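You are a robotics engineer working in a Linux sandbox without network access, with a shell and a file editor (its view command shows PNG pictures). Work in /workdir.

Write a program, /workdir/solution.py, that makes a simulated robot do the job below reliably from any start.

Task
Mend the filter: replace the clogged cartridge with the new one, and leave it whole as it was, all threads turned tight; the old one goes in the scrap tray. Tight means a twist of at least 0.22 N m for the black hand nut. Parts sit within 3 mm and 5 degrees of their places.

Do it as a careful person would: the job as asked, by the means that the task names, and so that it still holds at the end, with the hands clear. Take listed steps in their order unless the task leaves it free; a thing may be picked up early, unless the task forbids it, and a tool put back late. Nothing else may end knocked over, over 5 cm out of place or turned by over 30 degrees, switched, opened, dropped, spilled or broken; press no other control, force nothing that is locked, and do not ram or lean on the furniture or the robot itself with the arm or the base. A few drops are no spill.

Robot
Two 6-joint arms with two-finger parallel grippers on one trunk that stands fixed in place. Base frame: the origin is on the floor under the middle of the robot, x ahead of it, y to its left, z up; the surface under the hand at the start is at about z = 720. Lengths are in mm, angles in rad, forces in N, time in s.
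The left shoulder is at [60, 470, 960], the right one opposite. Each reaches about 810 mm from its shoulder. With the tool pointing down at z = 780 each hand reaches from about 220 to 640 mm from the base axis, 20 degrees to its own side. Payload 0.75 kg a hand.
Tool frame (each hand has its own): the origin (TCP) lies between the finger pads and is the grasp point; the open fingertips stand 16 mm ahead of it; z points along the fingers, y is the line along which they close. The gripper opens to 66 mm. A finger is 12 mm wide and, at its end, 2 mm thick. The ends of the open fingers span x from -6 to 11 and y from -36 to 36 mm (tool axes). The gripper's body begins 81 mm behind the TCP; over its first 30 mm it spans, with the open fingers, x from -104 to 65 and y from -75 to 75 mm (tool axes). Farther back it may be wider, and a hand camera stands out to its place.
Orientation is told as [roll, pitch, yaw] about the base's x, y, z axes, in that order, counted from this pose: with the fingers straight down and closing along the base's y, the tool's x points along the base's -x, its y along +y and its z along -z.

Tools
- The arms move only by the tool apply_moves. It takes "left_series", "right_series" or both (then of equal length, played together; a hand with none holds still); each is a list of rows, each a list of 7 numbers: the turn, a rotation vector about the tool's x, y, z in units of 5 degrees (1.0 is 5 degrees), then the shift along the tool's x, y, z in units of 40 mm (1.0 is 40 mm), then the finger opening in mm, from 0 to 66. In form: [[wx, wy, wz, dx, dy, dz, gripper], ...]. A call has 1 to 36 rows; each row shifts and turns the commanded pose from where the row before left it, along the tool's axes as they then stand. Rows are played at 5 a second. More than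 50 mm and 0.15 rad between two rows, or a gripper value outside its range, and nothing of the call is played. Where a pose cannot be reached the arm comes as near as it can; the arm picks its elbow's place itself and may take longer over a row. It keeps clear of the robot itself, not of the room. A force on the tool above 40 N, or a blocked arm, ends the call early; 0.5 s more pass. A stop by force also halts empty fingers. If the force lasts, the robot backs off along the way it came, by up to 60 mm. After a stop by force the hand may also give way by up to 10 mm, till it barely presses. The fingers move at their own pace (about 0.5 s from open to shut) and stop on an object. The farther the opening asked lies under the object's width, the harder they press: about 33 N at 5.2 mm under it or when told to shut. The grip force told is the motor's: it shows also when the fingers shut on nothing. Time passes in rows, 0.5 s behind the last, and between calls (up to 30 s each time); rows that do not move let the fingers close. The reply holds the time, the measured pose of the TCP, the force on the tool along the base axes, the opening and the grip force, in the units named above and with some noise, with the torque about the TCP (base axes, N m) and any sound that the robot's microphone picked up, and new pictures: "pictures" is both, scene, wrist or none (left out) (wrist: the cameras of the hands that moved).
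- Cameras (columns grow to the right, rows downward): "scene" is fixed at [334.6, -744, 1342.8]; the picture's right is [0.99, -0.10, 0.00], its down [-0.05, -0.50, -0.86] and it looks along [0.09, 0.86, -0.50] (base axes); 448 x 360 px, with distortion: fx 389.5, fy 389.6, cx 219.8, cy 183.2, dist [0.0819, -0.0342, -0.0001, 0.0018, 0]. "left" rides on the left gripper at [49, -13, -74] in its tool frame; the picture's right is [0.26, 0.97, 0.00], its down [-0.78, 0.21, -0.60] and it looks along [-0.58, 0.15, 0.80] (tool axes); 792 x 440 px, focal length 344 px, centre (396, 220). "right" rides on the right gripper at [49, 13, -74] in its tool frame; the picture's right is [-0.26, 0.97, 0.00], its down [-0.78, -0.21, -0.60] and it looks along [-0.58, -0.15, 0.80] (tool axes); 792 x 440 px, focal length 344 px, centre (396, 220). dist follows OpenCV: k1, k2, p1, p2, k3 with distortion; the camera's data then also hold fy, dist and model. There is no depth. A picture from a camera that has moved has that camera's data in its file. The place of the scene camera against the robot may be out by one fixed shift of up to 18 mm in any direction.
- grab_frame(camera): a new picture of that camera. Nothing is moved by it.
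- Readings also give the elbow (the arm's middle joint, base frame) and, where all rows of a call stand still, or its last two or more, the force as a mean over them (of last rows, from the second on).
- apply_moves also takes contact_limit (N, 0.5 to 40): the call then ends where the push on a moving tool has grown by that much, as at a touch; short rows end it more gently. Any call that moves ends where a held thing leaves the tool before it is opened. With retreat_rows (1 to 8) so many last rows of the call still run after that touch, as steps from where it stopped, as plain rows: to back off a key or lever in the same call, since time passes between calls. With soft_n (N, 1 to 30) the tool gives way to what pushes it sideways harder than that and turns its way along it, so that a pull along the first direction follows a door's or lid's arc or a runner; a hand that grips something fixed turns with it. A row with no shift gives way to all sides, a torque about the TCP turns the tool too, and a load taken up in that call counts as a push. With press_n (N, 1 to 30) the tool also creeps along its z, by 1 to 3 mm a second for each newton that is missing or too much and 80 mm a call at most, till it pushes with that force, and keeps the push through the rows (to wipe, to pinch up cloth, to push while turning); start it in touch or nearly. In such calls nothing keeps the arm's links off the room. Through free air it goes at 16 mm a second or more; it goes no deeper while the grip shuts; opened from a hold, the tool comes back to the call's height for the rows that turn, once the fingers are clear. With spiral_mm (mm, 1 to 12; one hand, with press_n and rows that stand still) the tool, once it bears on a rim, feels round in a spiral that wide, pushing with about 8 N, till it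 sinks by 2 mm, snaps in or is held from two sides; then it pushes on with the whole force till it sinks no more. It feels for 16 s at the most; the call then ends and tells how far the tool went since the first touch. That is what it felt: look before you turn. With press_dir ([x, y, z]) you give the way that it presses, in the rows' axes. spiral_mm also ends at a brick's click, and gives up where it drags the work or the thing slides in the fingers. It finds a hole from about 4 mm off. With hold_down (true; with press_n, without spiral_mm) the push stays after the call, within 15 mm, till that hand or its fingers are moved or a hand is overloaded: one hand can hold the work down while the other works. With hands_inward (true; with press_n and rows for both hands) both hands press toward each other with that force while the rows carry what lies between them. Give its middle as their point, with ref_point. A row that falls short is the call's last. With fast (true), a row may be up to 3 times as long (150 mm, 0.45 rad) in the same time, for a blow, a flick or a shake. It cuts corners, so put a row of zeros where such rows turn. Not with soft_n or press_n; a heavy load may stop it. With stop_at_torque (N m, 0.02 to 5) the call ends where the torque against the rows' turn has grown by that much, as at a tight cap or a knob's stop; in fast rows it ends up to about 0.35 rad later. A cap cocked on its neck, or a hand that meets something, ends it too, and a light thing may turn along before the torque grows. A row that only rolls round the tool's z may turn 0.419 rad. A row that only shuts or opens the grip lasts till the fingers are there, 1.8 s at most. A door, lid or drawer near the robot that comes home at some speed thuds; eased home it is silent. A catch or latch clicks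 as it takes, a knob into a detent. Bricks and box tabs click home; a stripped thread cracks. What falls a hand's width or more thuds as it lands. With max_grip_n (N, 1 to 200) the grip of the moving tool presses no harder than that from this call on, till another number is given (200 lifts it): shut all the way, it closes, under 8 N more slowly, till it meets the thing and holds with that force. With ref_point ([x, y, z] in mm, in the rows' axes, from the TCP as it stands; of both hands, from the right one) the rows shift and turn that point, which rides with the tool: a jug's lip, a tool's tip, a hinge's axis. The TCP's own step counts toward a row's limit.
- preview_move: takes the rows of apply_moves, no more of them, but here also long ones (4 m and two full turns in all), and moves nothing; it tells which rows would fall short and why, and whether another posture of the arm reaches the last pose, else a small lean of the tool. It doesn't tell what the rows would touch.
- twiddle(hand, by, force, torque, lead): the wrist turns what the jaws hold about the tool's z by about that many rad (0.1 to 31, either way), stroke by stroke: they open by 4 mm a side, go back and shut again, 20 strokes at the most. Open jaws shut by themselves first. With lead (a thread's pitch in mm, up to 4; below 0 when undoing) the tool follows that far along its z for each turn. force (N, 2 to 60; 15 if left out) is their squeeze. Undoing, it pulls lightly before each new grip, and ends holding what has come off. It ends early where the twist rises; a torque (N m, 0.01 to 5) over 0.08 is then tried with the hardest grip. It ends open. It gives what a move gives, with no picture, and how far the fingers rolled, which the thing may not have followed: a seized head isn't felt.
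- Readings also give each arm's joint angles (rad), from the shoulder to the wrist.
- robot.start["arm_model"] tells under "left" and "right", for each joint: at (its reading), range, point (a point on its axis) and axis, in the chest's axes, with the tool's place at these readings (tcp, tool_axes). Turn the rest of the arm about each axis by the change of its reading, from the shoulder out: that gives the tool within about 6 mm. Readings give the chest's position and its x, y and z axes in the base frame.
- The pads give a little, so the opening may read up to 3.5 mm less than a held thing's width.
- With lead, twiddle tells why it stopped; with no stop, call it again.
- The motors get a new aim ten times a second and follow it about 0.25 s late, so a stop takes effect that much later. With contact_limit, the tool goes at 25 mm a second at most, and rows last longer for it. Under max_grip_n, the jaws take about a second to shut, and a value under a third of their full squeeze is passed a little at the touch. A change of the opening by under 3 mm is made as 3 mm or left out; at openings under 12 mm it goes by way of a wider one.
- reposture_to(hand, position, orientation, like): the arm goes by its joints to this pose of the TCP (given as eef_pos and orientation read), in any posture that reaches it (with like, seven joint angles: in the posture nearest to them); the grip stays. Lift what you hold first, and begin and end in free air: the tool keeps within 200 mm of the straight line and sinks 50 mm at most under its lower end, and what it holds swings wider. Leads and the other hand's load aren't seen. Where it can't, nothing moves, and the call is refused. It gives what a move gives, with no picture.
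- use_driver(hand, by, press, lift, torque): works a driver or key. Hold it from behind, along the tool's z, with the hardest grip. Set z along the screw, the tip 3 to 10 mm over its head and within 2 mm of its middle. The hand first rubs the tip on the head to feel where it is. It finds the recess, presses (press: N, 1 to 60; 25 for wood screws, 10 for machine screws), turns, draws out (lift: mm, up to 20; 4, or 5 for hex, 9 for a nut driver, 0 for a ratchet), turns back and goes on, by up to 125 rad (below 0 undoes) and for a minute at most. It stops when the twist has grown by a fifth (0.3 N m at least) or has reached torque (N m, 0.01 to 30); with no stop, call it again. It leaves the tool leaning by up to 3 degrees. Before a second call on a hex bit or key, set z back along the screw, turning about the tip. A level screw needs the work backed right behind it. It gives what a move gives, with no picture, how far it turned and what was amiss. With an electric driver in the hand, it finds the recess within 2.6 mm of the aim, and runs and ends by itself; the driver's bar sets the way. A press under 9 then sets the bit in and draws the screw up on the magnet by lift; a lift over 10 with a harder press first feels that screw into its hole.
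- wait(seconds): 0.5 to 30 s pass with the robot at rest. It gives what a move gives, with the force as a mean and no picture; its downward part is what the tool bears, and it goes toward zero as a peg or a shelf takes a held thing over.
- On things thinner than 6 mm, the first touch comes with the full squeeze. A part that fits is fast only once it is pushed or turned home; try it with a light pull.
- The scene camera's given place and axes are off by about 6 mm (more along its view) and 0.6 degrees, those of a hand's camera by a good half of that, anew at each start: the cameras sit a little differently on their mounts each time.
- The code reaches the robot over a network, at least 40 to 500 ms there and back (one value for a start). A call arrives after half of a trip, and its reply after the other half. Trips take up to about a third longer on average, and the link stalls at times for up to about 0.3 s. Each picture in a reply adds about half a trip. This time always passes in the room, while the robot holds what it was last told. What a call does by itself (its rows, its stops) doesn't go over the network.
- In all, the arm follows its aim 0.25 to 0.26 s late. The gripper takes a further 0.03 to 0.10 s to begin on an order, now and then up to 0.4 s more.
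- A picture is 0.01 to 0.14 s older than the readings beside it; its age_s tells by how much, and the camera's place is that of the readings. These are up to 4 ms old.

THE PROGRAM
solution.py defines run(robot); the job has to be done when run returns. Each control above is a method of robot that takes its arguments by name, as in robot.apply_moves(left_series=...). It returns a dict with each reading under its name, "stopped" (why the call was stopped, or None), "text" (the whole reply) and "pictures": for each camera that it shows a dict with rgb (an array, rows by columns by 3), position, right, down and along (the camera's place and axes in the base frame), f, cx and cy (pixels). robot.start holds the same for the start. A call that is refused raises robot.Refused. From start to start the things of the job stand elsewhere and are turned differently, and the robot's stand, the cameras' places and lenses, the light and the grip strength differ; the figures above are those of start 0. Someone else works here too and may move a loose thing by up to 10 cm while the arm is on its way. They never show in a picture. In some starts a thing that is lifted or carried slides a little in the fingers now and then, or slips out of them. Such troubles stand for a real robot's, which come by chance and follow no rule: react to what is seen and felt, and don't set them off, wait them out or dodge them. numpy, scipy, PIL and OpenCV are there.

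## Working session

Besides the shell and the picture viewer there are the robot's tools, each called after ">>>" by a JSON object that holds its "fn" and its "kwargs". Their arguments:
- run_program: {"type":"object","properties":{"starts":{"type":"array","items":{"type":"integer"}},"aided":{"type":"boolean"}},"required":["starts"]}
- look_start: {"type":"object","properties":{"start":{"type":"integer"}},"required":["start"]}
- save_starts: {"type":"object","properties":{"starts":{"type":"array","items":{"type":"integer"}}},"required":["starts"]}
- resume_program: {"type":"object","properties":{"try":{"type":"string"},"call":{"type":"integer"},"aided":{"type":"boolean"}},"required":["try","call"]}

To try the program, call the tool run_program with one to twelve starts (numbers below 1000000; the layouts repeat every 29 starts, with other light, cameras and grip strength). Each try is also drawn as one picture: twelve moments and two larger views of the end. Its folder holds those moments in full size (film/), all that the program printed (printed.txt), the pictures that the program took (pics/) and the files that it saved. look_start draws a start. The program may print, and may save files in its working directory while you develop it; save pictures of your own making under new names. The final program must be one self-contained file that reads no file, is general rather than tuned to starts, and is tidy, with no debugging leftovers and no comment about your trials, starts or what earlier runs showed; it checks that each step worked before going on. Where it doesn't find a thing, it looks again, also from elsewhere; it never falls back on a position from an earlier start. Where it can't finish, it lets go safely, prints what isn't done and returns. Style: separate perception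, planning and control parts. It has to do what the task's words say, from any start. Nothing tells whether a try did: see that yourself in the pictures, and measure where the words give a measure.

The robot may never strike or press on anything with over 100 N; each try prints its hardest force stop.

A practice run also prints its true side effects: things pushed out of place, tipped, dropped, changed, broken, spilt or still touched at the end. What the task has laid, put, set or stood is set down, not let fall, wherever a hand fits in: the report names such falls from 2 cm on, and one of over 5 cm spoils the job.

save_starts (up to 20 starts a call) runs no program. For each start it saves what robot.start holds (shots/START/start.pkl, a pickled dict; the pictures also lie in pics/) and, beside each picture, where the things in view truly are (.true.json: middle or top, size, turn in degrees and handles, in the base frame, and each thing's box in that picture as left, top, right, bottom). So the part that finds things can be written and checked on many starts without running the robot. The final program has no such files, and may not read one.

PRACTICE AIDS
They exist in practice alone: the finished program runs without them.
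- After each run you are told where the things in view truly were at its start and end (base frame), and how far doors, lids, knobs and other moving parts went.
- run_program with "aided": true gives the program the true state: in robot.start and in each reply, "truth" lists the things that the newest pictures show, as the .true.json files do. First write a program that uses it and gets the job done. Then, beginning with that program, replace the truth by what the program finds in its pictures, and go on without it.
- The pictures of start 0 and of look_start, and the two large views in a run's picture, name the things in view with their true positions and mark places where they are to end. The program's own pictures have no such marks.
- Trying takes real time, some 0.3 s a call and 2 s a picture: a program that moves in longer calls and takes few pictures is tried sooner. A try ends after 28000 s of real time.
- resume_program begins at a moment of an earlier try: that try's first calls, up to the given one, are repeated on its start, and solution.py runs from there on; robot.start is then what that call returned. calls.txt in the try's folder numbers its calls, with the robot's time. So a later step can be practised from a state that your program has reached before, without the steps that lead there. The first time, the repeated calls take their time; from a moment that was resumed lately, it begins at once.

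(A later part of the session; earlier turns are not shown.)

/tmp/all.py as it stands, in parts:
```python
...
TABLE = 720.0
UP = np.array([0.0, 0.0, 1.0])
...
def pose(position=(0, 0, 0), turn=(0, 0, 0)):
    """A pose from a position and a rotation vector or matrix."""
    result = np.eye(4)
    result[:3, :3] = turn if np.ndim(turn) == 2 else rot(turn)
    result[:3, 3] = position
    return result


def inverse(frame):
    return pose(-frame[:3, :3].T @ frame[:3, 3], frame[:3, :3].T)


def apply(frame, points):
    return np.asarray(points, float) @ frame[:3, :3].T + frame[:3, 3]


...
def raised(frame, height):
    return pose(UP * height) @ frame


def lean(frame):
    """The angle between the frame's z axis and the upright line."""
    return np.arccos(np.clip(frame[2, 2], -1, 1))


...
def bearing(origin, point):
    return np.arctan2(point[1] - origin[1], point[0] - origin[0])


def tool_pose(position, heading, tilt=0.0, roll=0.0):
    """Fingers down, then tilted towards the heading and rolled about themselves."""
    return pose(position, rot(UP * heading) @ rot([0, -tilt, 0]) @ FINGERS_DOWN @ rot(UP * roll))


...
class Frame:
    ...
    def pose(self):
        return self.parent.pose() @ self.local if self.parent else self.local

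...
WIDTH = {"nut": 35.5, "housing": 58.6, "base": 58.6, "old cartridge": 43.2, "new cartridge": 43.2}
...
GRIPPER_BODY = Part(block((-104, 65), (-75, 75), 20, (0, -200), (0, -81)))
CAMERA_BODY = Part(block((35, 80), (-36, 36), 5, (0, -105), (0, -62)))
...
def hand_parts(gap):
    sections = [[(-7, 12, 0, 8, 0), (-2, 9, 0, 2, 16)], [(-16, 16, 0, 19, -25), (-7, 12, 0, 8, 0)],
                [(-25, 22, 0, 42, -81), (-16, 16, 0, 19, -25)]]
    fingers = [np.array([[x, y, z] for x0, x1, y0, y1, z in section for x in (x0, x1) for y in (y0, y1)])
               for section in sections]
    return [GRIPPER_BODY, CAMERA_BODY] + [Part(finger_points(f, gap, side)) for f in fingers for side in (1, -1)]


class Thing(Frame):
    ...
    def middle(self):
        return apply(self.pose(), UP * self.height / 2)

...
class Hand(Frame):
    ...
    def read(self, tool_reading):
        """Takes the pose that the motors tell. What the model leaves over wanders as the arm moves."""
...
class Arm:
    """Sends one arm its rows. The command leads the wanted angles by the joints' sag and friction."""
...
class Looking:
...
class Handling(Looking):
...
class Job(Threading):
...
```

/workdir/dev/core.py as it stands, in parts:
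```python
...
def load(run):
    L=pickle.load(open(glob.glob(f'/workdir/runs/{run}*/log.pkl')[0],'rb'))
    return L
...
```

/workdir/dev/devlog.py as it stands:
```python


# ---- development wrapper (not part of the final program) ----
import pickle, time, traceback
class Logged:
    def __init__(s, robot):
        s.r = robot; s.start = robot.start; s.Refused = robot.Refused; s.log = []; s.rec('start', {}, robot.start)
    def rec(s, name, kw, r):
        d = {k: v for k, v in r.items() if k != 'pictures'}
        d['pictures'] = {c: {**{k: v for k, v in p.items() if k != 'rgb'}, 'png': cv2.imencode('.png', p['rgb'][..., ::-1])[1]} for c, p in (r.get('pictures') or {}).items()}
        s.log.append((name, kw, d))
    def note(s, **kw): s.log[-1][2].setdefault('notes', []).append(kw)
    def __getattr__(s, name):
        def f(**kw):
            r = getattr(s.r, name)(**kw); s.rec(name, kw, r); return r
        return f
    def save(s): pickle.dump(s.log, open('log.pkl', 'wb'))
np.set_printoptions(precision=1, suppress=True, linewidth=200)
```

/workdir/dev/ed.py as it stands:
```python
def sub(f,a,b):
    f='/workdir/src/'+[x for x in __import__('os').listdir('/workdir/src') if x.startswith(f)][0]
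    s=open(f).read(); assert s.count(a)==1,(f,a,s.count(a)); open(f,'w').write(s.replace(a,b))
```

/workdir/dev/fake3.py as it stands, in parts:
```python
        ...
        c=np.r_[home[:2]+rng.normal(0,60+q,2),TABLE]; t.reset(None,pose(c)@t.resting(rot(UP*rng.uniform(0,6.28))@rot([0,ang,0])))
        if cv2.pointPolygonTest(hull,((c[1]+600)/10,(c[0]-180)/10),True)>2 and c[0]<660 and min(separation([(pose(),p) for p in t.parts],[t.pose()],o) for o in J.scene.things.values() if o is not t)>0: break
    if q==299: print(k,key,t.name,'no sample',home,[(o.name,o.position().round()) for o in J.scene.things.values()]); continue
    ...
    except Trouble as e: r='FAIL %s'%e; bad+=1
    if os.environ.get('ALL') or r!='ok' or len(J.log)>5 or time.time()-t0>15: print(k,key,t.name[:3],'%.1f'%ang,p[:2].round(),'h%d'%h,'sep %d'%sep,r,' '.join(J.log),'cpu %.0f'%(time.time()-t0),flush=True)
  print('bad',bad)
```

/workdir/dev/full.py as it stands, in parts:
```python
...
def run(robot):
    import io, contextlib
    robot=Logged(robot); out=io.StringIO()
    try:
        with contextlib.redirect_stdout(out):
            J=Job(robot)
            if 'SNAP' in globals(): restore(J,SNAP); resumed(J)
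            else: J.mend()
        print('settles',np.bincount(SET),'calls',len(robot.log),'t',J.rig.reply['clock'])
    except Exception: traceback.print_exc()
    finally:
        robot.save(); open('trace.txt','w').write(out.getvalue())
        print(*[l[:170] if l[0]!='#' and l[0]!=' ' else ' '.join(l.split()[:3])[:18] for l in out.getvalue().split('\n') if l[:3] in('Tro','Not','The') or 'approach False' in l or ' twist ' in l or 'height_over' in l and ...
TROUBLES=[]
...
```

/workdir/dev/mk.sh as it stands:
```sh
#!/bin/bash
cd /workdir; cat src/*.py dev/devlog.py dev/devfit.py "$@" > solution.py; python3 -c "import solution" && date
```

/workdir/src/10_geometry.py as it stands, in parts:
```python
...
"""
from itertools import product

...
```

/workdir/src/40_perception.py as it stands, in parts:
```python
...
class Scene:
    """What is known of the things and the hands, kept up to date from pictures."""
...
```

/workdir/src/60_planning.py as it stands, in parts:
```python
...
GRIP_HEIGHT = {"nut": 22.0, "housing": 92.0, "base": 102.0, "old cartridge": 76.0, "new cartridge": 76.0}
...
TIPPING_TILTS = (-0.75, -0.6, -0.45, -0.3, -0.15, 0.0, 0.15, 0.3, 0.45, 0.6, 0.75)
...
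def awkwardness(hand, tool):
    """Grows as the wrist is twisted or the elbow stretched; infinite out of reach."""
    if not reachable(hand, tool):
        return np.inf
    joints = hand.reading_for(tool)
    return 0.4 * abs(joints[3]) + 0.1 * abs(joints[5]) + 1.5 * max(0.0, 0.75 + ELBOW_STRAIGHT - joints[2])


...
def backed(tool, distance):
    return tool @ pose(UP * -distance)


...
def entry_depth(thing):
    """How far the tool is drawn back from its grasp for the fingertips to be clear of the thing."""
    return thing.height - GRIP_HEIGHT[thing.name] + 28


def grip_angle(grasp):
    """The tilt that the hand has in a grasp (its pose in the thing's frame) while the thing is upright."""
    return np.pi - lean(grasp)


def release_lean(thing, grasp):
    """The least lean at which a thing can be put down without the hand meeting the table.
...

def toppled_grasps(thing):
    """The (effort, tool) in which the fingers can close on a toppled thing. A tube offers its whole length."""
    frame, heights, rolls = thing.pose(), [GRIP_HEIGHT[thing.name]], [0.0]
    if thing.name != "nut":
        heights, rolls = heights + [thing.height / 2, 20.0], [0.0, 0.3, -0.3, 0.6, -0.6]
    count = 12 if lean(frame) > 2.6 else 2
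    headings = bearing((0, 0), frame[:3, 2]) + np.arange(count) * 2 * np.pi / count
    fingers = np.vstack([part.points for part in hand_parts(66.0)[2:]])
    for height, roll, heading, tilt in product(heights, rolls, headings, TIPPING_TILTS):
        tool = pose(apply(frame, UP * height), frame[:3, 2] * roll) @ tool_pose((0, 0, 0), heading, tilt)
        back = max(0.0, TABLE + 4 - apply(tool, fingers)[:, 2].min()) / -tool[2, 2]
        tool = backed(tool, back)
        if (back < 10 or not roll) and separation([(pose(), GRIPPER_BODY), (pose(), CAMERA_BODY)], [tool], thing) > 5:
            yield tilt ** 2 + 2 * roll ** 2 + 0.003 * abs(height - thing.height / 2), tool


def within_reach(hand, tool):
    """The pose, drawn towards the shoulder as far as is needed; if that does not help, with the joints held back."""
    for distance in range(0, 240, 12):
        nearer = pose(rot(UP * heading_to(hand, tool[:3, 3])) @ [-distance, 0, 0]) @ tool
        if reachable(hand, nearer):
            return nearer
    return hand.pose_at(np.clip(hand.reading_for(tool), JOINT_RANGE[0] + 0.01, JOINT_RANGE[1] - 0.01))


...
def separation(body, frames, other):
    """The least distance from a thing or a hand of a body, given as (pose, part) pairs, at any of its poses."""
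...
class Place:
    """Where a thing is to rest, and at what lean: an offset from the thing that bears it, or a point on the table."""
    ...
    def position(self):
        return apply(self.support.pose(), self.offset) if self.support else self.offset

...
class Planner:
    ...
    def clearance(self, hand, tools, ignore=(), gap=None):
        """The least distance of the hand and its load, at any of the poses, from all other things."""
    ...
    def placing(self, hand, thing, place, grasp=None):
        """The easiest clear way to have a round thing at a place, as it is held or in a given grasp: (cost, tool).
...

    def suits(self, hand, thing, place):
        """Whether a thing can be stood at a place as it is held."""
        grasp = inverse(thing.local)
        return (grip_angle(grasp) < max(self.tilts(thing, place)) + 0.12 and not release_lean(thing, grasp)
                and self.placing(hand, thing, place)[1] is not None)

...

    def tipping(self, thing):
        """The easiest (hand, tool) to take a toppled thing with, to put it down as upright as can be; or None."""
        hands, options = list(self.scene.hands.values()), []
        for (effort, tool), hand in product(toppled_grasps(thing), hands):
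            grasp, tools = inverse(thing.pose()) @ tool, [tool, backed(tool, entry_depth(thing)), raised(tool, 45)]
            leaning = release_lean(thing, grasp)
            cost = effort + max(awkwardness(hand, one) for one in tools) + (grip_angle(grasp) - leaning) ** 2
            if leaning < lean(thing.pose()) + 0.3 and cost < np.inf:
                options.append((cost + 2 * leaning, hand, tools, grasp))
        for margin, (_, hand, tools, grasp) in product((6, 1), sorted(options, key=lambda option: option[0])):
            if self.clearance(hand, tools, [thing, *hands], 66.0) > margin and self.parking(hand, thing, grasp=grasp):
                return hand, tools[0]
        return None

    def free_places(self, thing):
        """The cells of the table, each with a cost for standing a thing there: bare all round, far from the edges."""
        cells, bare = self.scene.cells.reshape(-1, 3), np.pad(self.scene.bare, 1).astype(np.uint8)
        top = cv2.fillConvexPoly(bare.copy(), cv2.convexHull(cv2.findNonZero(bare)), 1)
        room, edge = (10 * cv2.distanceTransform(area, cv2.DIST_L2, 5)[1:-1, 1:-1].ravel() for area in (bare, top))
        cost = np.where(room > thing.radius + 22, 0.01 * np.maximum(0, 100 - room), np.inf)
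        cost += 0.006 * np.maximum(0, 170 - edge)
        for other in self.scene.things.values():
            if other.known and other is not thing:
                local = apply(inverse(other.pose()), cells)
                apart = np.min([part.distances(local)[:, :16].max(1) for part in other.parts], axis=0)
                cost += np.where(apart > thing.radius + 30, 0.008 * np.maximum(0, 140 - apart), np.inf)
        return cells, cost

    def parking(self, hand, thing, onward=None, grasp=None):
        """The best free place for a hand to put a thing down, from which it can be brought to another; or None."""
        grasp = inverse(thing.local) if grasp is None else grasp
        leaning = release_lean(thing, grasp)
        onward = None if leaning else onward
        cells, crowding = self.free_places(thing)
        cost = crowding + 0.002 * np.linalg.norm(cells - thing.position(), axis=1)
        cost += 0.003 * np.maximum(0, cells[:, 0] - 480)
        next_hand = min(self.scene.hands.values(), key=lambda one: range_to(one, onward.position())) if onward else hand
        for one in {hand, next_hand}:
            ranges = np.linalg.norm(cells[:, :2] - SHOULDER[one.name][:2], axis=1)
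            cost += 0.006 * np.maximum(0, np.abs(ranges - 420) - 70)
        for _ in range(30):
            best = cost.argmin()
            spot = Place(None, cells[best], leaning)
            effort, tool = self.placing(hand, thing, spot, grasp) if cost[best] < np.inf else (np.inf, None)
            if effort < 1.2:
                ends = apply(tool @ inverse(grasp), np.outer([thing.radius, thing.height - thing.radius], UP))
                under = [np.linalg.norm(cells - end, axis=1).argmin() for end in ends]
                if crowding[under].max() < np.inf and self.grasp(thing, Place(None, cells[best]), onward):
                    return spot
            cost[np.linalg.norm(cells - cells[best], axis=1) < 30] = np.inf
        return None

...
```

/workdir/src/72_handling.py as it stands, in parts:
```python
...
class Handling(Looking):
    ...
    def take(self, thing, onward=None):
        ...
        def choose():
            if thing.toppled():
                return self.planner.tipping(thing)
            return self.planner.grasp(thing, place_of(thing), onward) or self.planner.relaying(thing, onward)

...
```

```bash
cd /workdir; export OMP_NUM_THREADS=1; python3 - <<'E'
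exec(open('/workdir/dev/ed.py').read())
sub('60','''        for _ in range(30):
            best = cost.argmin()''','''        for passed_over in range(25, 105, 2):
            best = cost.argmin()''')
sub('60','axis=1) < 30] = np.inf','axis=1) < passed_over] = np.inf')
E
dev/mk.sh dev/full.py; (timeout 500 python3 dev/fake3.py 1 100 > /tmp/f1.txt 2>&1 &  timeout 500 python3 dev/fake3.py 2 100 > /tmp/f2.txt 2>&1; wait); cat /tmp/f1.txt /tmp/f2.txt | cut -c1-260
```

```text
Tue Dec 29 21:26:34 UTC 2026
9 2005 old 1.6 [ 448. -124.] h123 sep 24 FAIL the place for the old cartridge cannot be reached old r0.30 ->(324,-235,l1.6,t0.00) old r0.00 ->(324,-235,l1.6,t0.00) old r0.00 ->(324,-235,l1.6,t0.00) old r0.00 ->(324,-235,l1.6,t0.00) old r0.00 ->(324,-235,l1.6,t
11 1034 new 1.6 [ 569. -166.] h-6 sep 65 FAIL the place for the new cartridge cannot be reached new r0.15 ->(504,-270,l1.6,t0.15) new r0.00 ->(504,-270,l1.6,t0.00) new r0.00 ->(504,-270,l1.6,t0.00) new r0.00 ->(504,-270,l1.6,t0.00) new r0.00 ->(504,-270,l1.6,t
14 2002 old 1.6 [570. -50.] h-136 sep 10 FAIL the old cartridge cannot be reached  cpu 0
17 2011 nut 3.1 [415. -67.] h25 sep 31 FAIL the nut cannot be reached nut r0.60 ->(418,-185,l1.7,t0.79) nut r0.30 ->(425,-210,l1.0,t0.45) nut r0.15 ->(429,-210,l0.0,t0.85) cpu 19
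19 1036 old 1.6 [456. -87.] h-104 sep 15 FAIL the old cartridge cannot be reached  cpu 1
29 2001 old 1.6 [ 633. -196.] h30 sep 11 FAIL the old cartridge cannot be reached  cpu 0
32 1039 nut 3.1 [ 264. -174.] h26 sep 129 ok nut l0.60 ->(313,242,l1.7,t0.79) nut l0.30 ->(312,240,l1.0,t0.45) nut l0.30 ->(309,229,l0.0,t0.70) nut l0.00 cpu 2
34 2002 old 1.6 [609. -50.] h171 sep 30 FAIL the old cartridge cannot be reached  cpu 0
39 2000 old 1.6 [597. -70.] h150 sep 112 FAIL the old cartridge cannot be reached  cpu 0
43 2004 hou 1.6 [ 534. -157.] h134 sep 37 FAIL the place for the housing cannot be reached hou r0.00 ->(491,-209,l1.6,t0.00) hou r0.00 ->(498,-228,l1.6,t0.00) hou r0.00 ->(498,-228,l1.6,t0.00) hou r0.00 ->(498,-228,l1.6,t0.00) hou r0.00 ->(498,-228,l1.6,t0.00)
44 1034 old 1.6 [524. -74.] h-148 sep 22 FAIL the old cartridge cannot be reached  cpu 0
45 2005 hou 1.6 [651. -50.] h-143 sep 94 FAIL the housing cannot be reached  cpu 0
49 2010 old 1.6 [535. -66.] h30 sep 1 FAIL the old cartridge cannot be reached  cpu 0
52 2003 nut 1.0 [ 402. -137.] h91 sep 78 FAIL the nut cannot be reached nut r0.15 ->(431,-196,l1.0,t0.15) nut r0.30 ->(439,-200,l0.0,t0.70) cpu 16
54 1034 old 1.6 [534. -55.] h-15 sep 32 FAIL the old cartridge cannot be reached  cpu 0
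59 2003 old 1.6 [591. -65.] h44 sep 4 FAIL the old cartridge cannot be reached  cpu 0
62 2008 nut 1.6 [ 403. -101.] h-155 sep 28 FAIL the nut cannot be reached  cpu 0
67 1028 nut 3.1 [ 413. -376.] h-168 sep 90 ok nut r0.75 ->(407,-432,l1.7,t0.64) nut r0.30 ->(403,-421,l1.0,t0.45) nut r0.45 ->(409,-420,l0.0,t0.55) nut r0.00 cpu 1
69 2000 old 1.6 [ 483. -114.] h143 sep 34 FAIL the place for the old cartridge cannot be reached old r0.00 ->(301,-282,l1.6,t0.00) old r0.00 ->(314,-305,l1.6,t0.00) old r0.00 ->(314,-305,l1.6,t0.00) old r0.00 ->(314,-305,l1.6,t0.00) old r0.00 ->(314,-305,l1.6,
71 2005 new 1.6 [ 609. -110.] h115 sep 83 FAIL the new cartridge cannot be reached  cpu 0
74 2000 old 1.6 [ 379. -121.] h-175 sep 8 FAIL the place for the old cartridge cannot be reached old r0.30 ->(316,-306,l1.6,t0.00) old r0.00 ->(316,-306,l1.6,t0.00) old r0.00 ->(316,-306,l1.6,t0.00) old r0.00 ->(316,-306,l1.6,t0.00) old r0.00 ->(316,-306,l1.6,
77 2005 nut 3.1 [342. -92.] h6 sep 57 ok nut l0.60 ->(348,254,l1.7,t0.79) nut l0.30 ->(359,270,l1.0,t0.45) nut l0.30 ->(360,260,l0.0,t0.70) nut l0.00 cpu 1
78 2009 hou 1.6 [ 527. -344.] h90 sep 21 FAIL the place for the housing cannot be reached hou r0.00 ->(491,-434,l1.6,t0.00) hou r0.00 ->(491,-443,l1.6,t0.00) hou r0.00 ->(491,-443,l1.6,t0.00) hou r0.00 ->(491,-443,l1.6,t0.00) hou r0.00 ->(491,-443,l1.6,t0.00) 
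79 1029 old 1.6 [ 543. -121.] h-22 sep 19 FAIL the old cartridge cannot be reached  cpu 0
82 2002 nut 3.1 [ 387. -316.] h164 sep 102 ok nut r0.75 ->(457,-332,l1.7,t0.64) nut r0.30 ->(454,-339,l1.0,t0.45) nut r0.45 ->(459,-340,l0.0,t0.55) nut r0.00 cpu 2
84 1033 old 1.6 [558. -74.] h-107 sep 70 ok old r0.33 ->(389,-369,l1.6,t0.15) old r0.00 ->(371,-363,l1.6,t0.00) old r0.60 ->(329,-160,l0.0,t0.97) old l0.60 cpu 9
89 1032 old 1.6 [ 548. -110.] h51 sep 23 ok old r0.30 ->(375,-383,l1.6,t0.30) old r0.00 ->(340,-400,l1.6,t0.00) old r0.45 ->(279,90,l0.0,t1.12) old l0.15 cpu 2
91 2002 new 1.6 [545. -89.] h3 sep 5 FAIL the place for the new cartridge cannot be reached new r0.33 ->(520,-395,l1.6,t0.15) new r0.00 ->(520,-395,l1.6,t0.00) new r0.00 ->(520,-395,l1.6,t0.00) new r0.00 ->(520,-395,l1.6,t0.00) new r0.00 ->(520,-395,l1.6,t0.00
92 2011 nut 1.0 [ 241. -130.] h-67 sep 151 FAIL the nut cannot be reached nut r0.30 ->(429,-200,l0.0,t0.70) cpu 24
96 2001 new 1.6 [279. -82.] h-16 sep 77 FAIL the right hand has no free way  cpu 0
bad 24
2 2008 nut 3.1 [304. -87.] h120 sep 42 ok nut r0.60 ->(354,-242,l1.7,t0.79) nut r0.15 ->(350,-234,l1.0,t0.60) nut r0.45 ->(260,-30,l0.0,t0.55) nut l0.00 cpu 3
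4 2005 old 1.6 [ 394. -102.] h99 sep 21 FAIL the place for the old cartridge cannot be reached old r0.15 ->(322,-233,l1.6,t0.15) old r0.00 ->(322,-233,l1.6,t0.00) old r0.00 ->(322,-233,l1.6,t0.00) old r0.00 ->(322,-233,l1.6,t0.00) old r0.00 ->(322,-233,l1.6,t0
7 1038 nut 3.1 [ 371. -167.] h33 sep 44 ok nut r0.60 ->(399,-242,l1.7,t0.79) nut r0.30 ->(399,-248,l1.0,t0.45) nut r0.45 ->(359,-250,l0.0,t0.55) nut r0.00 cpu 2
8 2004 hou 1.6 [ 659. -161.] h91 sep 167 FAIL the place for the housing cannot be reached hou r0.62 ->(507,-241,l1.6,t0.15) hou r0.00 ->(496,-224,l1.6,t0.00) hou r0.00 ->(496,-224,l1.6,t0.00) hou r0.00 ->(496,-224,l1.6,t0.00) hou r0.00 ->(496,-224,l1.6,t0.00) 
10 2006 hou 1.6 [581. -59.] h22 sep 88 ok hou r0.30 ->(411,-223,l1.6,t0.30) hou r0.00 ->(409,-251,l1.6,t0.00) hou r0.30 ->(429,-150,l0.0,t1.27) hou l1.05 cpu 4
15 2007 hou 1.6 [529. -83.] h167 sep 8 FAIL the place for the housing cannot be reached hou r0.30 ->(311,-205,l1.6,t0.00) hou r0.00 ->(311,-205,l1.6,t0.00) hou r0.00 ->(311,-205,l1.6,t0.00) hou r0.00 ->(311,-205,l1.6,t0.00) hou r0.00 ->(311,-205,l1.6,t0.00) ho
17 1039 nut 3.1 [ 449. -217.] h2 sep 118 ok nut r0.60 ->(450,-232,l1.7,t0.79) nut r0.15 ->(439,-226,l1.0,t0.60) nut r0.45 ->(369,-210,l0.0,t0.55) nut r0.00 cpu 1
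19 1035 old 1.6 [ 405. -118.] h0 sep 4 ok old r0.30 ->(366,-265,l1.6,t0.00) old r0.00 ->(356,-284,l1.6,t0.00) old r0.42 ->(339,150,l0.0,t1.27) old l0.30 cpu 6
24 1033 old 1.6 [ 497. -119.] h-178 sep 47 FAIL the old cartridge cannot be reached  cpu 1
26 2008 new 1.6 [ 520. -164.] h63 sep 105 ok new r0.00 ->(437,-245,l1.6,t0.00) new r0.00 ->(396,-275,l1.6,t0.00) new r0.45 ->(350,-219,l0.0,t1.12) new r0.45 cpu 3
27 2003 nut 1.0 [568. -69.] h57 sep 102 FAIL the nut cannot be reached nut r0.60 ->(449,-189,l1.0,t0.60) nut r0.30 ->(449,-190,l0.0,t0.70) cpu 22
32 1038 nut 1.6 [626. -98.] h-38 sep 171 FAIL the nut cannot be reached  cpu 0
37 2008 nut 3.1 [ 359. -173.] h7 sep 70 ok nut r0.60 ->(364,-242,l1.7,t0.79) nut r0.15 ->(363,-250,l1.0,t0.60) nut r0.30 ->(259,-30,l0.0,t0.70) nut l0.00 cpu 3
44 1039 old 1.6 [ 554. -116.] h24 sep 30 ok old r0.15 ->(407,-246,l1.6,t0.15) old r0.00 ->(367,-276,l1.6,t0.00) old r0.45 ->(309,-190,l0.0,t1.12) old l0.75 cpu 4
48 2009 hou 1.6 [ 564. -504.] h-10 sep 93 FAIL the place for the housing cannot be reached hou r0.00 ->(491,-443,l1.6,t0.00) hou r0.00 ->(491,-443,l1.6,t0.00) hou r0.00 ->(491,-443,l1.6,t0.00) hou r0.00 ->(491,-443,l1.6,t0.00) hou r0.00 ->(491,-443,l1.6,t0.00)
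49 1029 old 1.6 [ 501. -104.] h9 sep 21 FAIL the old cartridge cannot be reached  cpu 0
52 1033 nut 1.6 [543. -63.] h50 sep 73 ok nut r0.45 ->(407,-283,l1.7,t0.27) nut r0.30 ->(419,-297,l1.0,t0.45) nut r0.45 ->(299,0,l0.0,t0.55) nut l0.00 cpu 3
54 2004 old 1.6 [ 500. -168.] h-175 sep 2 FAIL the old cartridge cannot be reached  cpu 1
57 2003 nut 3.1 [ 417. -141.] h123 sep 79 FAIL the nut cannot be reached nut r0.60 ->(441,-202,l1.7,t0.79) nut r0.15 ->(439,-210,l1.0,t0.60) nut r0.30 ->(440,-210,l0.0,t0.70) cpu 21
62 2009 nut 3.1 [ 344. -119.] h120 sep 3 ok nut l0.60 ->(347,80,l1.7,t0.79) nut l0.30 ->(349,94,l1.0,t0.45) nut l0.30 ->(359,10,l0.0,t0.70) nut r0.00 cpu 2
67 2000 nut 3.1 [ 396. -115.] h78 sep 18 ok nut r0.60 ->(380,-282,l1.7,t0.79) nut r0.15 ->(392,-321,l1.0,t0.60) nut r0.45 ->(379,-269,l0.0,t0.55) nut r0.00 cpu 2
68 2004 hou 1.6 [ 554. -171.] h89 sep 74 FAIL the place for the housing cannot be reached hou r0.15 ->(498,-228,l1.6,t0.15) hou r0.00 ->(498,-228,l1.6,t0.00) hou r0.00 ->(498,-228,l1.6,t0.00) hou r0.00 ->(498,-228,l1.6,t0.00) hou r0.00 ->(498,-228,l1.6,t0.00) 
74 1033 old 1.6 [653. -91.] h-169 sep 87 FAIL the old cartridge cannot be reached  cpu 0
76 2005 new 1.6 [ 541. -104.] h-4 sep 40 FAIL the place for the new cartridge cannot be reached new r0.33 ->(321,-231,l1.6,t0.15) new r0.00 ->(321,-231,l1.6,t0.00) new r0.00 ->(321,-231,l1.6,t0.00) new r0.00 ->(321,-231,l1.6,t0.00) new r0.00 ->(321,-231,l1.6,t
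77 2010 nut 3.1 [ 536. -250.] h-122 sep 52 ok nut r0.60 ->(476,-382,l1.7,t0.79) nut r0.15 ->(472,-371,l1.0,t0.60) nut r0.45 ->(469,-369,l0.0,t0.55) nut r0.00 cpu 2
78 2004 hou 1.6 [606. -75.] h40 sep 62 FAIL the place for the housing cannot be reached hou r0.30 ->(498,-228,l1.6,t0.30) hou r0.00 ->(498,-228,l1.6,t0.00) hou r0.00 ->(498,-228,l1.6,t0.00) hou r0.00 ->(498,-228,l1.6,t0.00) hou r0.00 ->(498,-228,l1.6,t0.00) ho
81 2002 new 1.6 [584. -85.] h120 sep 37 FAIL the new cartridge cannot be reached  cpu 0
84 2002 old 1.6 [ 643. -198.] h104 sep 22 FAIL the place for the old cartridge cannot be reached old r0.33 ->(521,-400,l1.6,t0.15) old r0.00 ->(521,-400,l1.6,t0.00) old r0.00 ->(521,-400,l1.6,t0.00) old r0.00 ->(521,-400,l1.6,t0.00) old r0.00 ->(521,-400,l1.6,
92 2010 nut 3.1 [ 437. -392.] h-28 sep 147 ok nut r0.75 ->(465,-402,l1.7,t0.64) nut r0.30 ->(460,-394,l1.0,t0.45) nut r0.45 ->(469,-390,l0.0,t0.55) nut r0.00 cpu 1
93 1034 hou 1.6 [ 363. -209.] h4 sep 15 FAIL the place for the housing cannot be reached hou r0.00 ->(481,-408,l1.6,t0.00) hou r0.00 ->(491,-408,l1.6,t0.00) hou r0.00 ->(491,-408,l1.6,t0.00) hou r0.00 ->(491,-408,l1.6,t0.00) hou r0.00 ->(491,-408,l1.6,t0.00) h
94 2007 old 1.6 [ 444. -147.] h-32 sep 12 ok old r0.54 ->(270,-147,l1.6,t0.45) old r0.00 ->(277,-178,l1.6,t0.00) old r0.42 ->(309,-130,l0.0,t1.27) old l0.45 cpu 4
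97 1031 nut 1.0 [ 659. -314.] h165 sep 241 FAIL the nut cannot be reached nut r0.30 ->(480,-340,l0.0,t0.70) cpu 22
98 1034 hou 1.6 [ 573. -395.] h-9 sep 93 FAIL the place for the housing cannot be reached hou r0.00 ->(491,-408,l1.6,t0.00) hou r0.00 ->(491,-408,l1.6,t0.00) hou r0.00 ->(491,-408,l1.6,t0.00) hou r0.00 ->(491,-408,l1.6,t0.00) hou r0.00 ->(491,-408,l1.6,t0.00) 
99 1042 old 1.6 [598. -53.] h-47 sep 56 FAIL the old cartridge cannot be reached  cpu 0
bad 20
```

```bash
cd /workdir; export OMP_NUM_THREADS=1; sed -i 's|((c\[1\]+600)/10,(c\[0\]-180)/10)|((c[0]-180)/10,(c[1]+600)/10)|; s/or len(J.log)>5 or/or len(J.log)>7 or/' dev/fake3.py; python3 - <<'E'
exec(open('/workdir/dev/ed.py').read())
sub('60','''    def suits(self, hand, thing, place):
        """Whether a thing can be stood at a place as it is held."""
        grasp = inverse(thing.local)
''','''    def suits(self, hand, thing, place, grasp=None):
        """Whether a thing can be stood at a place, as it is held or in a given grasp."""
        grasp = inverse(thing.local) if grasp is None else grasp
''')
sub('60','and self.placing(hand, thing, place)[1] is not None)','and self.placing(hand, thing, place, grasp)[1] is not None)')
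sub('60','def tipping(self, thing):','def tipping(self, thing, onward):')
sub('60','''            if self.clearance(hand, tools, [thing, *hands], 66.0) > margin and self.parking(hand, thing, grasp=grasp):
''','''            if self.clearance(hand, tools, [thing, *hands], 66.0) > margin and (
                    onward and self.suits(hand, thing, onward, grasp) or self.parking(hand, thing, grasp=grasp)):
''')
sub('72','self.planner.tipping(thing)','self.planner.tipping(thing, onward)')
E
dev/mk.sh dev/full.py; (timeout 500 python3 dev/fake3.py 1 100 > /tmp/f1.txt 2>&1 &  timeout 500 python3 dev/fake3.py 2 100 > /tmp/f2.txt 2>&1; wait); cat /tmp/f1.txt /tmp/f2.txt | cut -c1-200
```

```text
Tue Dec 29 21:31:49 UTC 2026
3 1035 hou 1.6 [426. 163.] h-99 sep 33 FAIL the place for the housing cannot be reached hou l0.00 ->(473,337,l1.6,t0.00) hou l0.00 ->(473,337,l1.6,t0.00) hou l0.00 ->(473,337,l1.6,t0.00) hou l0.00 ->(
4 2005 old 1.6 [449. 179.] h-82 sep 6 FAIL the place for the old cartridge cannot be reached old l0.15 ->(500,496,l1.6,t0.15) old l0.00 ->(500,496,l1.6,t0.00) old l0.00 ->(500,496,l1.6,t0.00) old l0.0
11 1034 new 1.6 [ 569. -166.] h-6 sep 65 FAIL the place for the new cartridge cannot be reached new r0.15 ->(504,-270,l1.6,t0.15) new r0.00 ->(504,-270,l1.6,t0.00) new r0.00 ->(504,-270,l1.6,t0.00) ne
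24 2001 old 1.6 [649. -47.] h-135 sep 65 FAIL the old cartridge cannot be reached  cpu 0
32 1039 nut 3.1 [379. 109.] h129 sep 8 ok nut l0.45 ->(309,229,l3.1,t0.45) nut l0.60 ->(298,224,l1.7,t0.79) nut l0.30 ->(299,226,l1.0,t0.45) nut l0.30 ->(310,229,l0.0,t0.70) nut l0.00 cpu 3
34 2002 old 1.6 [607. -45.] h114 sep 14 FAIL the old cartridge cannot be reached  cpu 0
43 2004 hou 1.6 [ 534. -157.] h134 sep 37 FAIL the place for the housing cannot be reached hou r0.00 ->(491,-209,l1.6,t0.00) hou r0.00 ->(498,-228,l1.6,t0.00) hou r0.00 ->(498,-228,l1.6,t0.00) hou r0.
64 2007 old 1.6 [559.  65.] h-125 sep 13 FAIL the old cartridge cannot be reached  cpu 0
71 2005 new 1.6 [ 609. -110.] h115 sep 83 FAIL the new cartridge cannot be reached  cpu 0
78 2009 hou 1.6 [ 527. -344.] h90 sep 21 FAIL the place for the housing cannot be reached hou r0.00 ->(491,-434,l1.6,t0.00) hou r0.00 ->(491,-443,l1.6,t0.00) hou r0.00 ->(491,-443,l1.6,t0.00) hou r0.0
84 1033 old 1.6 [535. 135.] h-35 sep 24 FAIL the place for the old cartridge cannot be reached old l0.30 ->(500,496,l1.6,t0.30) old l0.00 ->(500,496,l1.6,t0.00) old l0.00 ->(500,496,l1.6,t0.00) old l0
bad 10
5 1035 hou 1.6 [569. 332.] h6 sep 76 FAIL the place for the housing cannot be reached hou l0.00 ->(473,337,l1.6,t0.00) hou l0.00 ->(473,337,l1.6,t0.00) hou l0.00 ->(473,337,l1.6,t0.00) hou l0.00 ->(47
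8 2004 hou 1.6 [ 659. -161.] h91 sep 167 FAIL the place for the housing cannot be reached hou r0.62 ->(507,-241,l1.6,t0.15) hou r0.00 ->(496,-224,l1.6,t0.00) hou r0.00 ->(496,-224,l1.6,t0.00) hou r0.0
9 2009 old 1.6 [571. -18.] h120 sep 32 FAIL the old cartridge cannot be reached  cpu 0
12 2008 nut 1.0 [318.  76.] h-74 sep 21 FAIL the nut cannot be reached  cpu 0
14 1038 old 1.6 [386. 205.] h-84 sep 28 FAIL the place for the old cartridge cannot be reached old l0.00 ->(500,452,l1.6,t0.00) old l0.00 ->(500,452,l1.6,t0.00) old l0.00 ->(500,452,l1.6,t0.00) old l0
17 1039 nut 3.1 [380. 111.] h15 sep 9 ok nut l0.45 ->(310,230,l3.1,t0.45) nut l0.60 ->(315,241,l1.7,t0.79) nut l0.30 ->(299,226,l1.0,t0.45) nut l0.30 ->(309,229,l0.0,t0.70) nut l0.00 cpu 3
34 1042 old 1.6 [602.  -0.] h-134 sep 13 FAIL the old cartridge cannot be reached  cpu 0
39 2009 old 1.6 [650.  28.] h62 sep 13 FAIL the old cartridge cannot be reached  cpu 0
48 2009 hou 1.6 [ 564. -504.] h-10 sep 93 FAIL the place for the housing cannot be reached hou r0.00 ->(491,-443,l1.6,t0.00) hou r0.00 ->(491,-443,l1.6,t0.00) hou r0.00 ->(491,-443,l1.6,t0.00) hou r0.
49 1029 old 1.6 [ 501. -104.] h9 sep 21 FAIL the old cartridge cannot be reached  cpu 1
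68 2004 hou 1.6 [ 554. -171.] h89 sep 74 FAIL the place for the housing cannot be reached hou r0.15 ->(498,-228,l1.6,t0.15) hou r0.00 ->(498,-228,l1.6,t0.00) hou r0.00 ->(498,-228,l1.6,t0.00) hou r0.0
74 1033 old 1.6 [426. 186.] h-96 sep 8 FAIL the place for the old cartridge cannot be reached old l0.00 ->(500,496,l1.6,t0.00) old l0.00 ->(500,496,l1.6,t0.00) old l0.00 ->(500,496,l1.6,t0.00) old l0.
76 2005 new 1.6 [ 541. -104.] h-4 sep 40 FAIL the place for the new cartridge cannot be reached new r0.33 ->(321,-231,l1.6,t0.15) new r0.00 ->(321,-231,l1.6,t0.00) new r0.00 ->(321,-231,l1.6,t0.00) ne
78 2004 hou 1.6 [606. -75.] h40 sep 62 FAIL the place for the housing cannot be reached hou r0.30 ->(498,-228,l1.6,t0.30) hou r0.00 ->(498,-228,l1.6,t0.00) hou r0.00 ->(498,-228,l1.6,t0.00) hou r0.00 
79 1026 old 1.6 [570.   5.] h-18 sep 19 FAIL the old cartridge cannot be reached  cpu 0
81 2002 new 1.6 [584. -85.] h120 sep 37 FAIL the new cartridge cannot be reached  cpu 0
93 1034 hou 1.6 [ 363. -209.] h4 sep 15 FAIL the place for the housing cannot be reached hou r0.00 ->(481,-408,l1.6,t0.00) hou r0.00 ->(491,-408,l1.6,t0.00) hou r0.00 ->(491,-408,l1.6,t0.00) hou r0.00
98 1034 hou 1.6 [ 573. -395.] h-9 sep 93 FAIL the place for the housing cannot be reached hou r0.00 ->(491,-408,l1.6,t0.00) hou r0.00 ->(491,-408,l1.6,t0.00) hou r0.00 ->(491,-408,l1.6,t0.00) hou r0.0
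bad 17
```

```bash
cd /workdir; export OMP_NUM_THREADS=1; cat > dev/v6.py <<'E'
exec(open('/workdir/dev/core.py').read())
S=Scene(); P=Planner(S); h=S.hands['right']
for name in ('housing','new cartridge'):
  t=S.things[name]
  for roll in (0,np.pi):
    for tilt in (.82,.97,1.12,1.27):
        g=tool_pose(UP*GRIP_HEIGHT[name],0,tilt,roll); o=[]
        for r in range(300,720,40):
            c,tool=P.placing(h,t,Place(None,(60+r,-470,720)),g); o.append('%d:%.1f'%(r,c) if c<9 else '%d: - '%r)
        print(name[:3],int(roll),tilt,*o)
E
python3 dev/v6.py; python3 - <<'E'
import pickle
s=pickle.load(open('/workdir/shots/0/start.pkl','rb'))
print([j['range'] for j in s['arm_model']['right']['joints']] if 'joints' in s['arm_model']['right'] else s['arm_model']['right'])
E
```

```text
hou 0 0.82 300:0.4 340:0.4 380:0.4 420:0.4 460:0.5 500:0.5 540:0.5 580:0.5 620:0.5 660:0.5 700:0.3
hou 0 0.97 300:0.4 340:0.4 380:0.4 420:0.5 460:0.6 500:0.6 540:0.6 580:0.6 620:0.6 660:0.7 700:0.7
hou 0 1.12 300:0.4 340:0.5 380:0.5 420:0.6 460:0.6 500:0.6 540:0.7 580:0.7 620:0.7 660:0.8 700:0.9
hou 0 1.27 300:0.5 340:0.5 380:0.6 420:0.6 460:0.7 500:0.7 540:0.8 580:0.8 620:0.9 660:0.9 700:1.2
hou 3 0.82 300:0.0 340:0.0 380:0.0 420:0.3 460:0.3 500:0.4 540:0.5 580:0.5 620:0.5 660:0.5 700:0.5
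hou 3 0.97 300:0.0 340:0.1 380:0.2 420:0.3 460:0.4 500:0.5 540:0.5 580:0.5 620:0.6 660:0.6 700:0.6
hou 3 1.12 300:0.1 340:0.2 380:0.3 420:0.4 460:0.4 500:0.5 540:0.5 580:0.6 620:0.6 660:0.7 700:0.8
hou 3 1.27 300:0.2 340:0.3 380:0.4 420:0.5 460:0.5 500:0.6 540:0.6 580:0.7 620:0.7 660:0.8 700:1.0
new 0 0.82 300:0.4 340:0.4 380:0.4 420:0.4 460:0.5 500:0.5 540:0.6 580:0.6 620:0.5 660:0.5 700:0.5
new 0 0.97 300:0.4 340:0.4 380:0.4 420:0.5 460:0.6 500:0.6 540:0.6 580:0.6 620:0.6 660:0.7 700:0.8
new 0 1.12 300:0.4 340:0.5 380:0.5 420:0.6 460:0.6 500:0.6 540:0.7 580:0.7 620:0.8 660:0.8 700:1.0
new 0 1.27 300:0.5 340:0.5 380:0.6 420:0.6 460:0.7 500:0.7 540:0.8 580:0.8 620:0.9 660:1.1 700:1.2
new 3 0.82 300:0.0 340:0.0 380:0.0 420:0.2 460:0.3 500:0.4 540:0.5 580:0.5 620:0.5 660:0.5 700:0.5
new 3 0.97 300:0.0 340:0.0 380:0.2 420:0.3 460:0.4 500:0.5 540:0.5 580:0.5 620:0.6 660:0.6 700:0.7
new 3 1.12 300:0.0 340:0.2 380:0.3 420:0.4 460:0.4 500:0.5 540:0.5 580:0.6 620:0.7 660:0.7 700:0.9
new 3 1.27 300: -  340: -  380: -  420: -  460: -  500: -  540: -  580: -  620: -  660: -  700: - 
{'at': [0.61348, 0.16127, 0.0, 1.51652, 0.00052, 1.47829, 0.6072], 'range': [[-3.05433, 3.05433], [-1.81514, 1.22173], [0.0, 0.0], [0.03491, 3.10669], [-3.05433, 3.05433], [-1.8326, 2.19911], [-3.05433, 3.05433]], 'point': [[60.0, -470.0, -48.1], [60.0, -470.0, 0.0], [60.0, -470.0, 0.0], [147.4, -408.4, 286.5], [310.0, -294.0, 265.2], [391.3, -236.7, 254.5], [390.1, -237.6, 149.8]], 'axis': [[0.0, 0.0, 1.0], [-0.5757, 0.8177, 0.0], [0.0, 0.0, 0.0], [-0.5757, 0.8177, 0.0], [0.813, 0.5724, -0.1068], [-0.5756, 0.8177, 0.0005], [-0.0122, -0.008, -0.9999]], 'slides': [False, False, False, False, False, False, False], 'tcp': [389.0, -238.3, 54.8], 'tool_axes': [[-0.9999, -0.0053, 0.0114], [-0.0054, 1.0, -0.0079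], [-0.0114, -0.008, -0.9999]]}
```

```bash
cd /workdir; export OMP_NUM_THREADS=1; cat > dev/v7.py <<'E'
src=open('/workdir/dev/fake3.py').read()
exec(src.split("if __name__")[0])
_t=Planner.tipping; N=[0]
def tip(s,thing,onward):
    N[0]+=1
    if N[0]==int(os.environ.get('AT',3)):
        hands=list(s.scene.hands.values()); print('at',thing.middle().round(),'head',round(np.degrees(bearing((0,0),thing.pose()[:3,2]))),[(o.name[:3],o.position()[:2].round().tolist()) for o in s.scene.things.values()])
        for (e,tool),hand in product(toppled_grasps(thing),hands):
            g=inverse(thing.pose())@tool; tools=[tool,backed(tool,entry_depth(thing)),raised(tool,45)]; c=max(awkwardness(hand,o) for o in tools)
            if c<9 and (release_lean(thing,g)<1 or os.environ.get('ANY')): print(hand.name,'e%.2f c%.2f ang %.2f z%.0f'%(e,c,grip_angle(g),g[2,3]),'clr %.0f'%s.clearance(hand,tools,[thing,*hands],66.),bool(s.parking(hand,thing,grasp=g)))
    return _t(s,thing,onward)
Planner.tipping=tip
exec("if __name__"+src.split("if __name__")[2])
E
sed -i 's/exec(src.split("if __name__")\[0\])/exec(src[:src.rindex("if __name__")])/; s/exec("if __name__"+src.split("if __name__")\[2\])/exec(src[src.rindex("if __name__"):])/' dev/v7.py; python3 dev/v7.py 2 5, | cut -c1-250 | head -20;  python3 dev/v7.py 2 14, | cut -c1-250 | head -20;  python3 dev/v7.py 2 48, | cut -c1-250 | head -20
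```

```text
at [530. 320. 750.] head -18 [('bas', [369.0, 9.0]), ('hou', [474.0, 338.0]), ('nut', [420.0, 280.0]), ('old', [560.0, 91.0]), ('new', [369.0, 9.0]), ('tra', [560.0, 91.0])]
5 1035 hou 1.6 [569. 332.] h6 sep 76 FAIL the place for the housing cannot be reached hou l0.00 ->(473,337,l1.6,t0.00) hou l0.00 ->(473,337,l1.6,t0.00) hou l0.00 ->(473,337,l1.6,t0.00) hou l0.00 ->(473,337,l1.6,t0.00) hou l0.00 ->(473,337,l1.6,t0.00)
bad 1
at [550. 450. 742.] head -2 [('bas', [340.0, 24.0]), ('hou', [410.0, 430.0]), ('nut', [310.0, 220.0]), ('old', [500.0, 452.0]), ('new', [484.0, -22.0]), ('tra', [506.0, 239.0])]
14 1038 old 1.6 [386. 205.] h-84 sep 28 FAIL the place for the old cartridge cannot be reached old l0.00 ->(500,452,l1.6,t0.00) old l0.00 ->(500,452,l1.6,t0.00) old l0.00 ->(500,452,l1.6,t0.00) old l0.00 ->(500,452,l1.6,t0.00) old l0.00 ->(500,452,l1
bad 1
at [ 550. -440.  750.] head 4 [('bas', [404.0, -168.0]), ('hou', [491.0, -444.0]), ('nut', [410.0, -410.0]), ('old', [565.0, 144.0]), ('new', [404.0, -168.0]), ('tra', [565.0, 144.0])]
48 2009 hou 1.6 [ 564. -504.] h-10 sep 93 FAIL the place for the housing cannot be reached hou r0.00 ->(491,-443,l1.6,t0.00) hou r0.00 ->(491,-443,l1.6,t0.00) hou r0.00 ->(491,-443,l1.6,t0.00) hou r0.00 ->(491,-443,l1.6,t0.00) hou r0.00 ->(491,-443,l
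bad 1
```

```bash
cd /workdir; export OMP_NUM_THREADS=1; python3 - <<'E'
exec(open('/workdir/dev/ed.py').read())
s=open('/workdir/src/60_planning.py').read()
a=s.index('    def tipping(self, thing, onward):'); b=s.index('    def free_places')
s=s[:a]+'''    def lying_holds(self, thing, frame, most_lean, margin):
        """The clear (hand, tool, grasp) on a thing that lies in a pose, to put it down at a lean; the best first."""
        hands, options = list(self.scene.hands.values()), []
        for (effort, tool), hand in product(toppled_grasps(thing, frame), hands):
            grasp, tools = inverse(frame) @ tool, [tool, backed(tool, entry_depth(thing)), raised(tool, 45)]
            leaning = release_lean(thing, grasp)
            if leaning < most_lean:
                cost = effort + max(awkwardness(hand, one) for one in tools) + (grip_angle(grasp) - leaning) ** 2
                options.append((cost + 2 * leaning, hand, tools, grasp))
        for cost, hand, tools, grasp in sorted(options, key=lambda option: option[0]):
            if (cost < np.inf and separation(WRIST, [thing.pose() @ grasp], thing) > 5
                    and self.clearance(hand, tools, [thing, *hands], 66.0) > margin):
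                yield hand, tools[0], grasp

    def tipping(self, thing, onward):
        """The easiest (hand, tool) to take a toppled thing with, to put it down as upright as can be; or None."""
        for margin in (6, 1):
            for hand, tool, grasp in islice(self.lying_holds(thing, thing.pose(), lean(thing.pose()) + 0.3, margin), 12):
                if onward and self.suits(hand, thing, onward, grasp) or self.parking(hand, thing, grasp=grasp):
                    return hand, tool
        return None

    def leads_on(self, thing, spot, frame, onward):
        """Whether a thing that is put on a spot can be taken again, to be tipped up further or brought onward."""
        if spot.leaning:
            return any(self.lying_holds(thing, frame, spot.leaning - 0.3, 10))
        return self.grasp(thing, spot, onward) is not None

'''+s[b:]
a=s.index('def toppled_grasps(thing):'); b=s.index('def within_reach')
s=s[:a]+'''def toppled_grasps(thing, frame):
    """The (effort, tool) in which the fingers can close on a thing that lies in a pose. A tube offers its length."""
    heights, rolls = [GRIP_HEIGHT[thing.name]], [0.0]
    if thing.name != "nut":
        heights, rolls = heights + [thing.height / 2, 20.0], [0.0, 0.3, -0.3, 0.6, -0.6]
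    count = 12 if lean(frame) > 2.6 else 2
    headings = bearing((0, 0), frame[:3, 2]) + np.arange(count) * 2 * np.pi / count
    fingers = np.vstack([part.points for part in hand_parts(66.0)[2:]])
    for height, roll, heading, tilt in product(heights, rolls, headings, TIPPING_TILTS):
        tool = pose(apply(frame, UP * height), frame[:3, 2] * roll) @ tool_pose((0, 0, 0), heading, tilt)
        back = max(0.0, TABLE + 4 - apply(tool, fingers)[:, 2].min()) / -tool[2, 2]
        if back < 10 or not roll:
            yield tilt ** 2 + 2 * roll ** 2 + 0.003 * abs(height - thing.height / 2), backed(tool, back)


'''+s[b:]
open('/workdir/src/60_planning.py','w').write(s)
sub('60','''                ends = apply(tool @ inverse(grasp), np.outer([thing.radius, thing.height - thing.radius], UP))
                under = [np.linalg.norm(cells - end, axis=1).argmin() for end in ends]
                if crowding[under].max() < np.inf and self.grasp(thing, Place(None, cells[best]), onward):
''','''                frame = tool @ inverse(grasp)
                ends = apply(frame, np.outer([thing.radius, thing.height - thing.radius], UP))
                under = [np.linalg.norm(cells - end, axis=1).argmin() for end in ends]
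                if crowding[under].max() < np.inf and self.leads_on(thing, spot, frame, onward):
''')
sub('60','''        onward = None if leaning else onward
''','''        onward = None if leaning else onward
''')
sub('60','separation(WRIST, [thing.pose() @ grasp], thing) > 5','separation(body, [thing.pose() @ grasp], thing) > 5')
sub('60','''        hands, options = list(self.scene.hands.values()), []
''','''        hands, body, options = list(self.scene.hands.values()), [(pose(), GRIPPER_BODY), (pose(), CAMERA_BODY)], []
''')
sub('10','from itertools import product','from itertools import islice, product')
E
dev/mk.sh dev/full.py; (timeout 560 python3 dev/fake3.py 1 100 > /tmp/f1.txt 2>&1 &  timeout 560 python3 dev/fake3.py 2 100 > /tmp/f2.txt 2>&1; wait); cat /tmp/f1.txt /tmp/f2.txt | cut -c1-200
```

```text
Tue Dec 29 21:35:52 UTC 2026
24 2001 old 1.6 [649. -47.] h-135 sep 65 FAIL the old cartridge cannot be reached  cpu 0
32 1039 nut 3.1 [379. 109.] h129 sep 8 ok nut l0.45 ->(309,229,l3.1,t0.45) nut l0.60 ->(298,224,l1.7,t0.79) nut l0.30 ->(299,226,l1.0,t0.45) nut l0.30 ->(310,229,l0.0,t0.70) nut l0.00 cpu 2
34 2002 old 1.6 [607. -45.] h114 sep 14 FAIL the old cartridge cannot be reached  cpu 0
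64 2007 old 1.6 [559.  65.] h-125 sep 13 FAIL the old cartridge cannot be reached  cpu 0
71 2005 new 1.6 [ 609. -110.] h115 sep 83 FAIL the new cartridge cannot be reached  cpu 0
bad 4
9 2009 old 1.6 [571. -18.] h120 sep 32 FAIL the old cartridge cannot be reached  cpu 0
12 2008 nut 1.0 [318.  76.] h-74 sep 21 FAIL the nut cannot be reached  cpu 0
17 1039 nut 3.1 [380. 111.] h15 sep 9 ok nut l0.45 ->(310,230,l3.1,t0.45) nut l0.60 ->(315,241,l1.7,t0.79) nut l0.30 ->(299,226,l1.0,t0.45) nut l0.30 ->(309,229,l0.0,t0.70) nut l0.00 cpu 2
34 1042 old 1.6 [602.  -0.] h-134 sep 13 FAIL the old cartridge cannot be reached  cpu 0
39 2009 old 1.6 [650.  28.] h62 sep 13 FAIL the old cartridge cannot be reached  cpu 0
49 1029 old 1.6 [ 501. -104.] h9 sep 21 FAIL the old cartridge cannot be reached  cpu 1
68 2004 hou 1.6 [ 554. -171.] h89 sep 74 ok hou r0.33 ->(498,-171,l1.6,t0.15) hou r0.42 ->(550,-199,l0.0,t1.27) hou r0.15 cpu 19
79 1026 old 1.6 [570.   5.] h-18 sep 19 FAIL the old cartridge cannot be reached  cpu 0
81 2002 new 1.6 [584. -85.] h120 sep 37 FAIL the new cartridge cannot be reached  cpu 0
bad 7
```

```bash
cd /workdir; export OMP_NUM_THREADS=1; cat > dev/inject2.py <<'E'
# dev only: let go on purpose at a random distance into some lifts
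PICKS=[('nut',1),('housing',1),('old cartridge',1),('new cartridge',0),('housing',0),('nut',0)]
DROPS={}; CUR=[None]; NDROP=2; WEIGHTS=np.array([1,1,1,2,2,1.5])
def tr(rig,word):
    for k in range(len(rig.robot.log)-1,0,-1):
        for t in rig.robot.log[k][2].get('truth') or []:
            if word in t['name'] and 'centre' in t: return '%s t%s @%d'%([int(x) for x in t['centre']],t.get('tilt'),k)
WORDS={'nut':'nut','housing':'housing','old cartridge':'clogged cartridge','new cartridge':'new cartridge'}
_ci=Looking.calibrate
def _cal(s):
    DROPS.clear(); rng=np.random.default_rng(int(abs(s.rig.robot.start['left_eef_pos'][0])*10+abs(s.rig.robot.start['right_eef_pos'][1])*1000))
    for k in rng.choice(6,NDROP,False,WEIGHTS/WEIGHTS.sum()): DROPS[PICKS[k]]=rng.uniform(100,260) if PICKS[k][1] and PICKS[k][0]!='nut' else rng.uniform(40,230)
    _ci(s)
Looking.calibrate=_cal
_li=Handling.lift
def _lift(s,arm,thing):
    key=(thing.name,int(thing.parent is s.base)); CUR[0]=[key,0.] if key in DROPS else None
    return _li(s,arm,thing)
Handling.lift=_lift
_fo=Arm.follow
def _follow(s,path,**k):
    t=s.rig.scene.load(s.hand)
    if t and CUR[0] and CUR[0][0] in DROPS:
        p=s.hand.position()
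        for i,T in enumerate(path):
            CUR[0][1]+=np.linalg.norm(T[:3,3]-p); p=T[:3,3]
            if CUR[0][1]>DROPS[CUR[0][0]]:
                _fo(s,path[:i+1],**k); d=DROPS.pop(CUR[0][0]); print('The DROP',t.name[:3],CUR[0][0][1],'d%d'%d,t.position().round().astype(int).tolist(),'#%d'%len(s.rig.robot.log)); CUR[0]=None
                s.fingers(WIDTH[t.name]+7); s.fingers(0); return
    return _fo(s,path,**k)
Arm.follow=_follow
_rc=Job.recover
def _rec2(s,t):
    _rc(s,t)
    if isinstance(t,Lost) and t.thing.name in WORDS: print('The found',t.thing.middle().round().astype(int).tolist(),'t%d'%np.degrees(lean(t.thing.pose())),'true',tr(s.rig,WORDS[t.thing.name]))
Job.recover=_rec2
E
sed -i "s/ or 'height_over' in l and '<' in l\]/]/" dev/full.py; dev/mk.sh dev/full.py dev/inject2.py; cp -r src bak/src_1229j
```

```text
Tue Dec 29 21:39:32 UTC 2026
```

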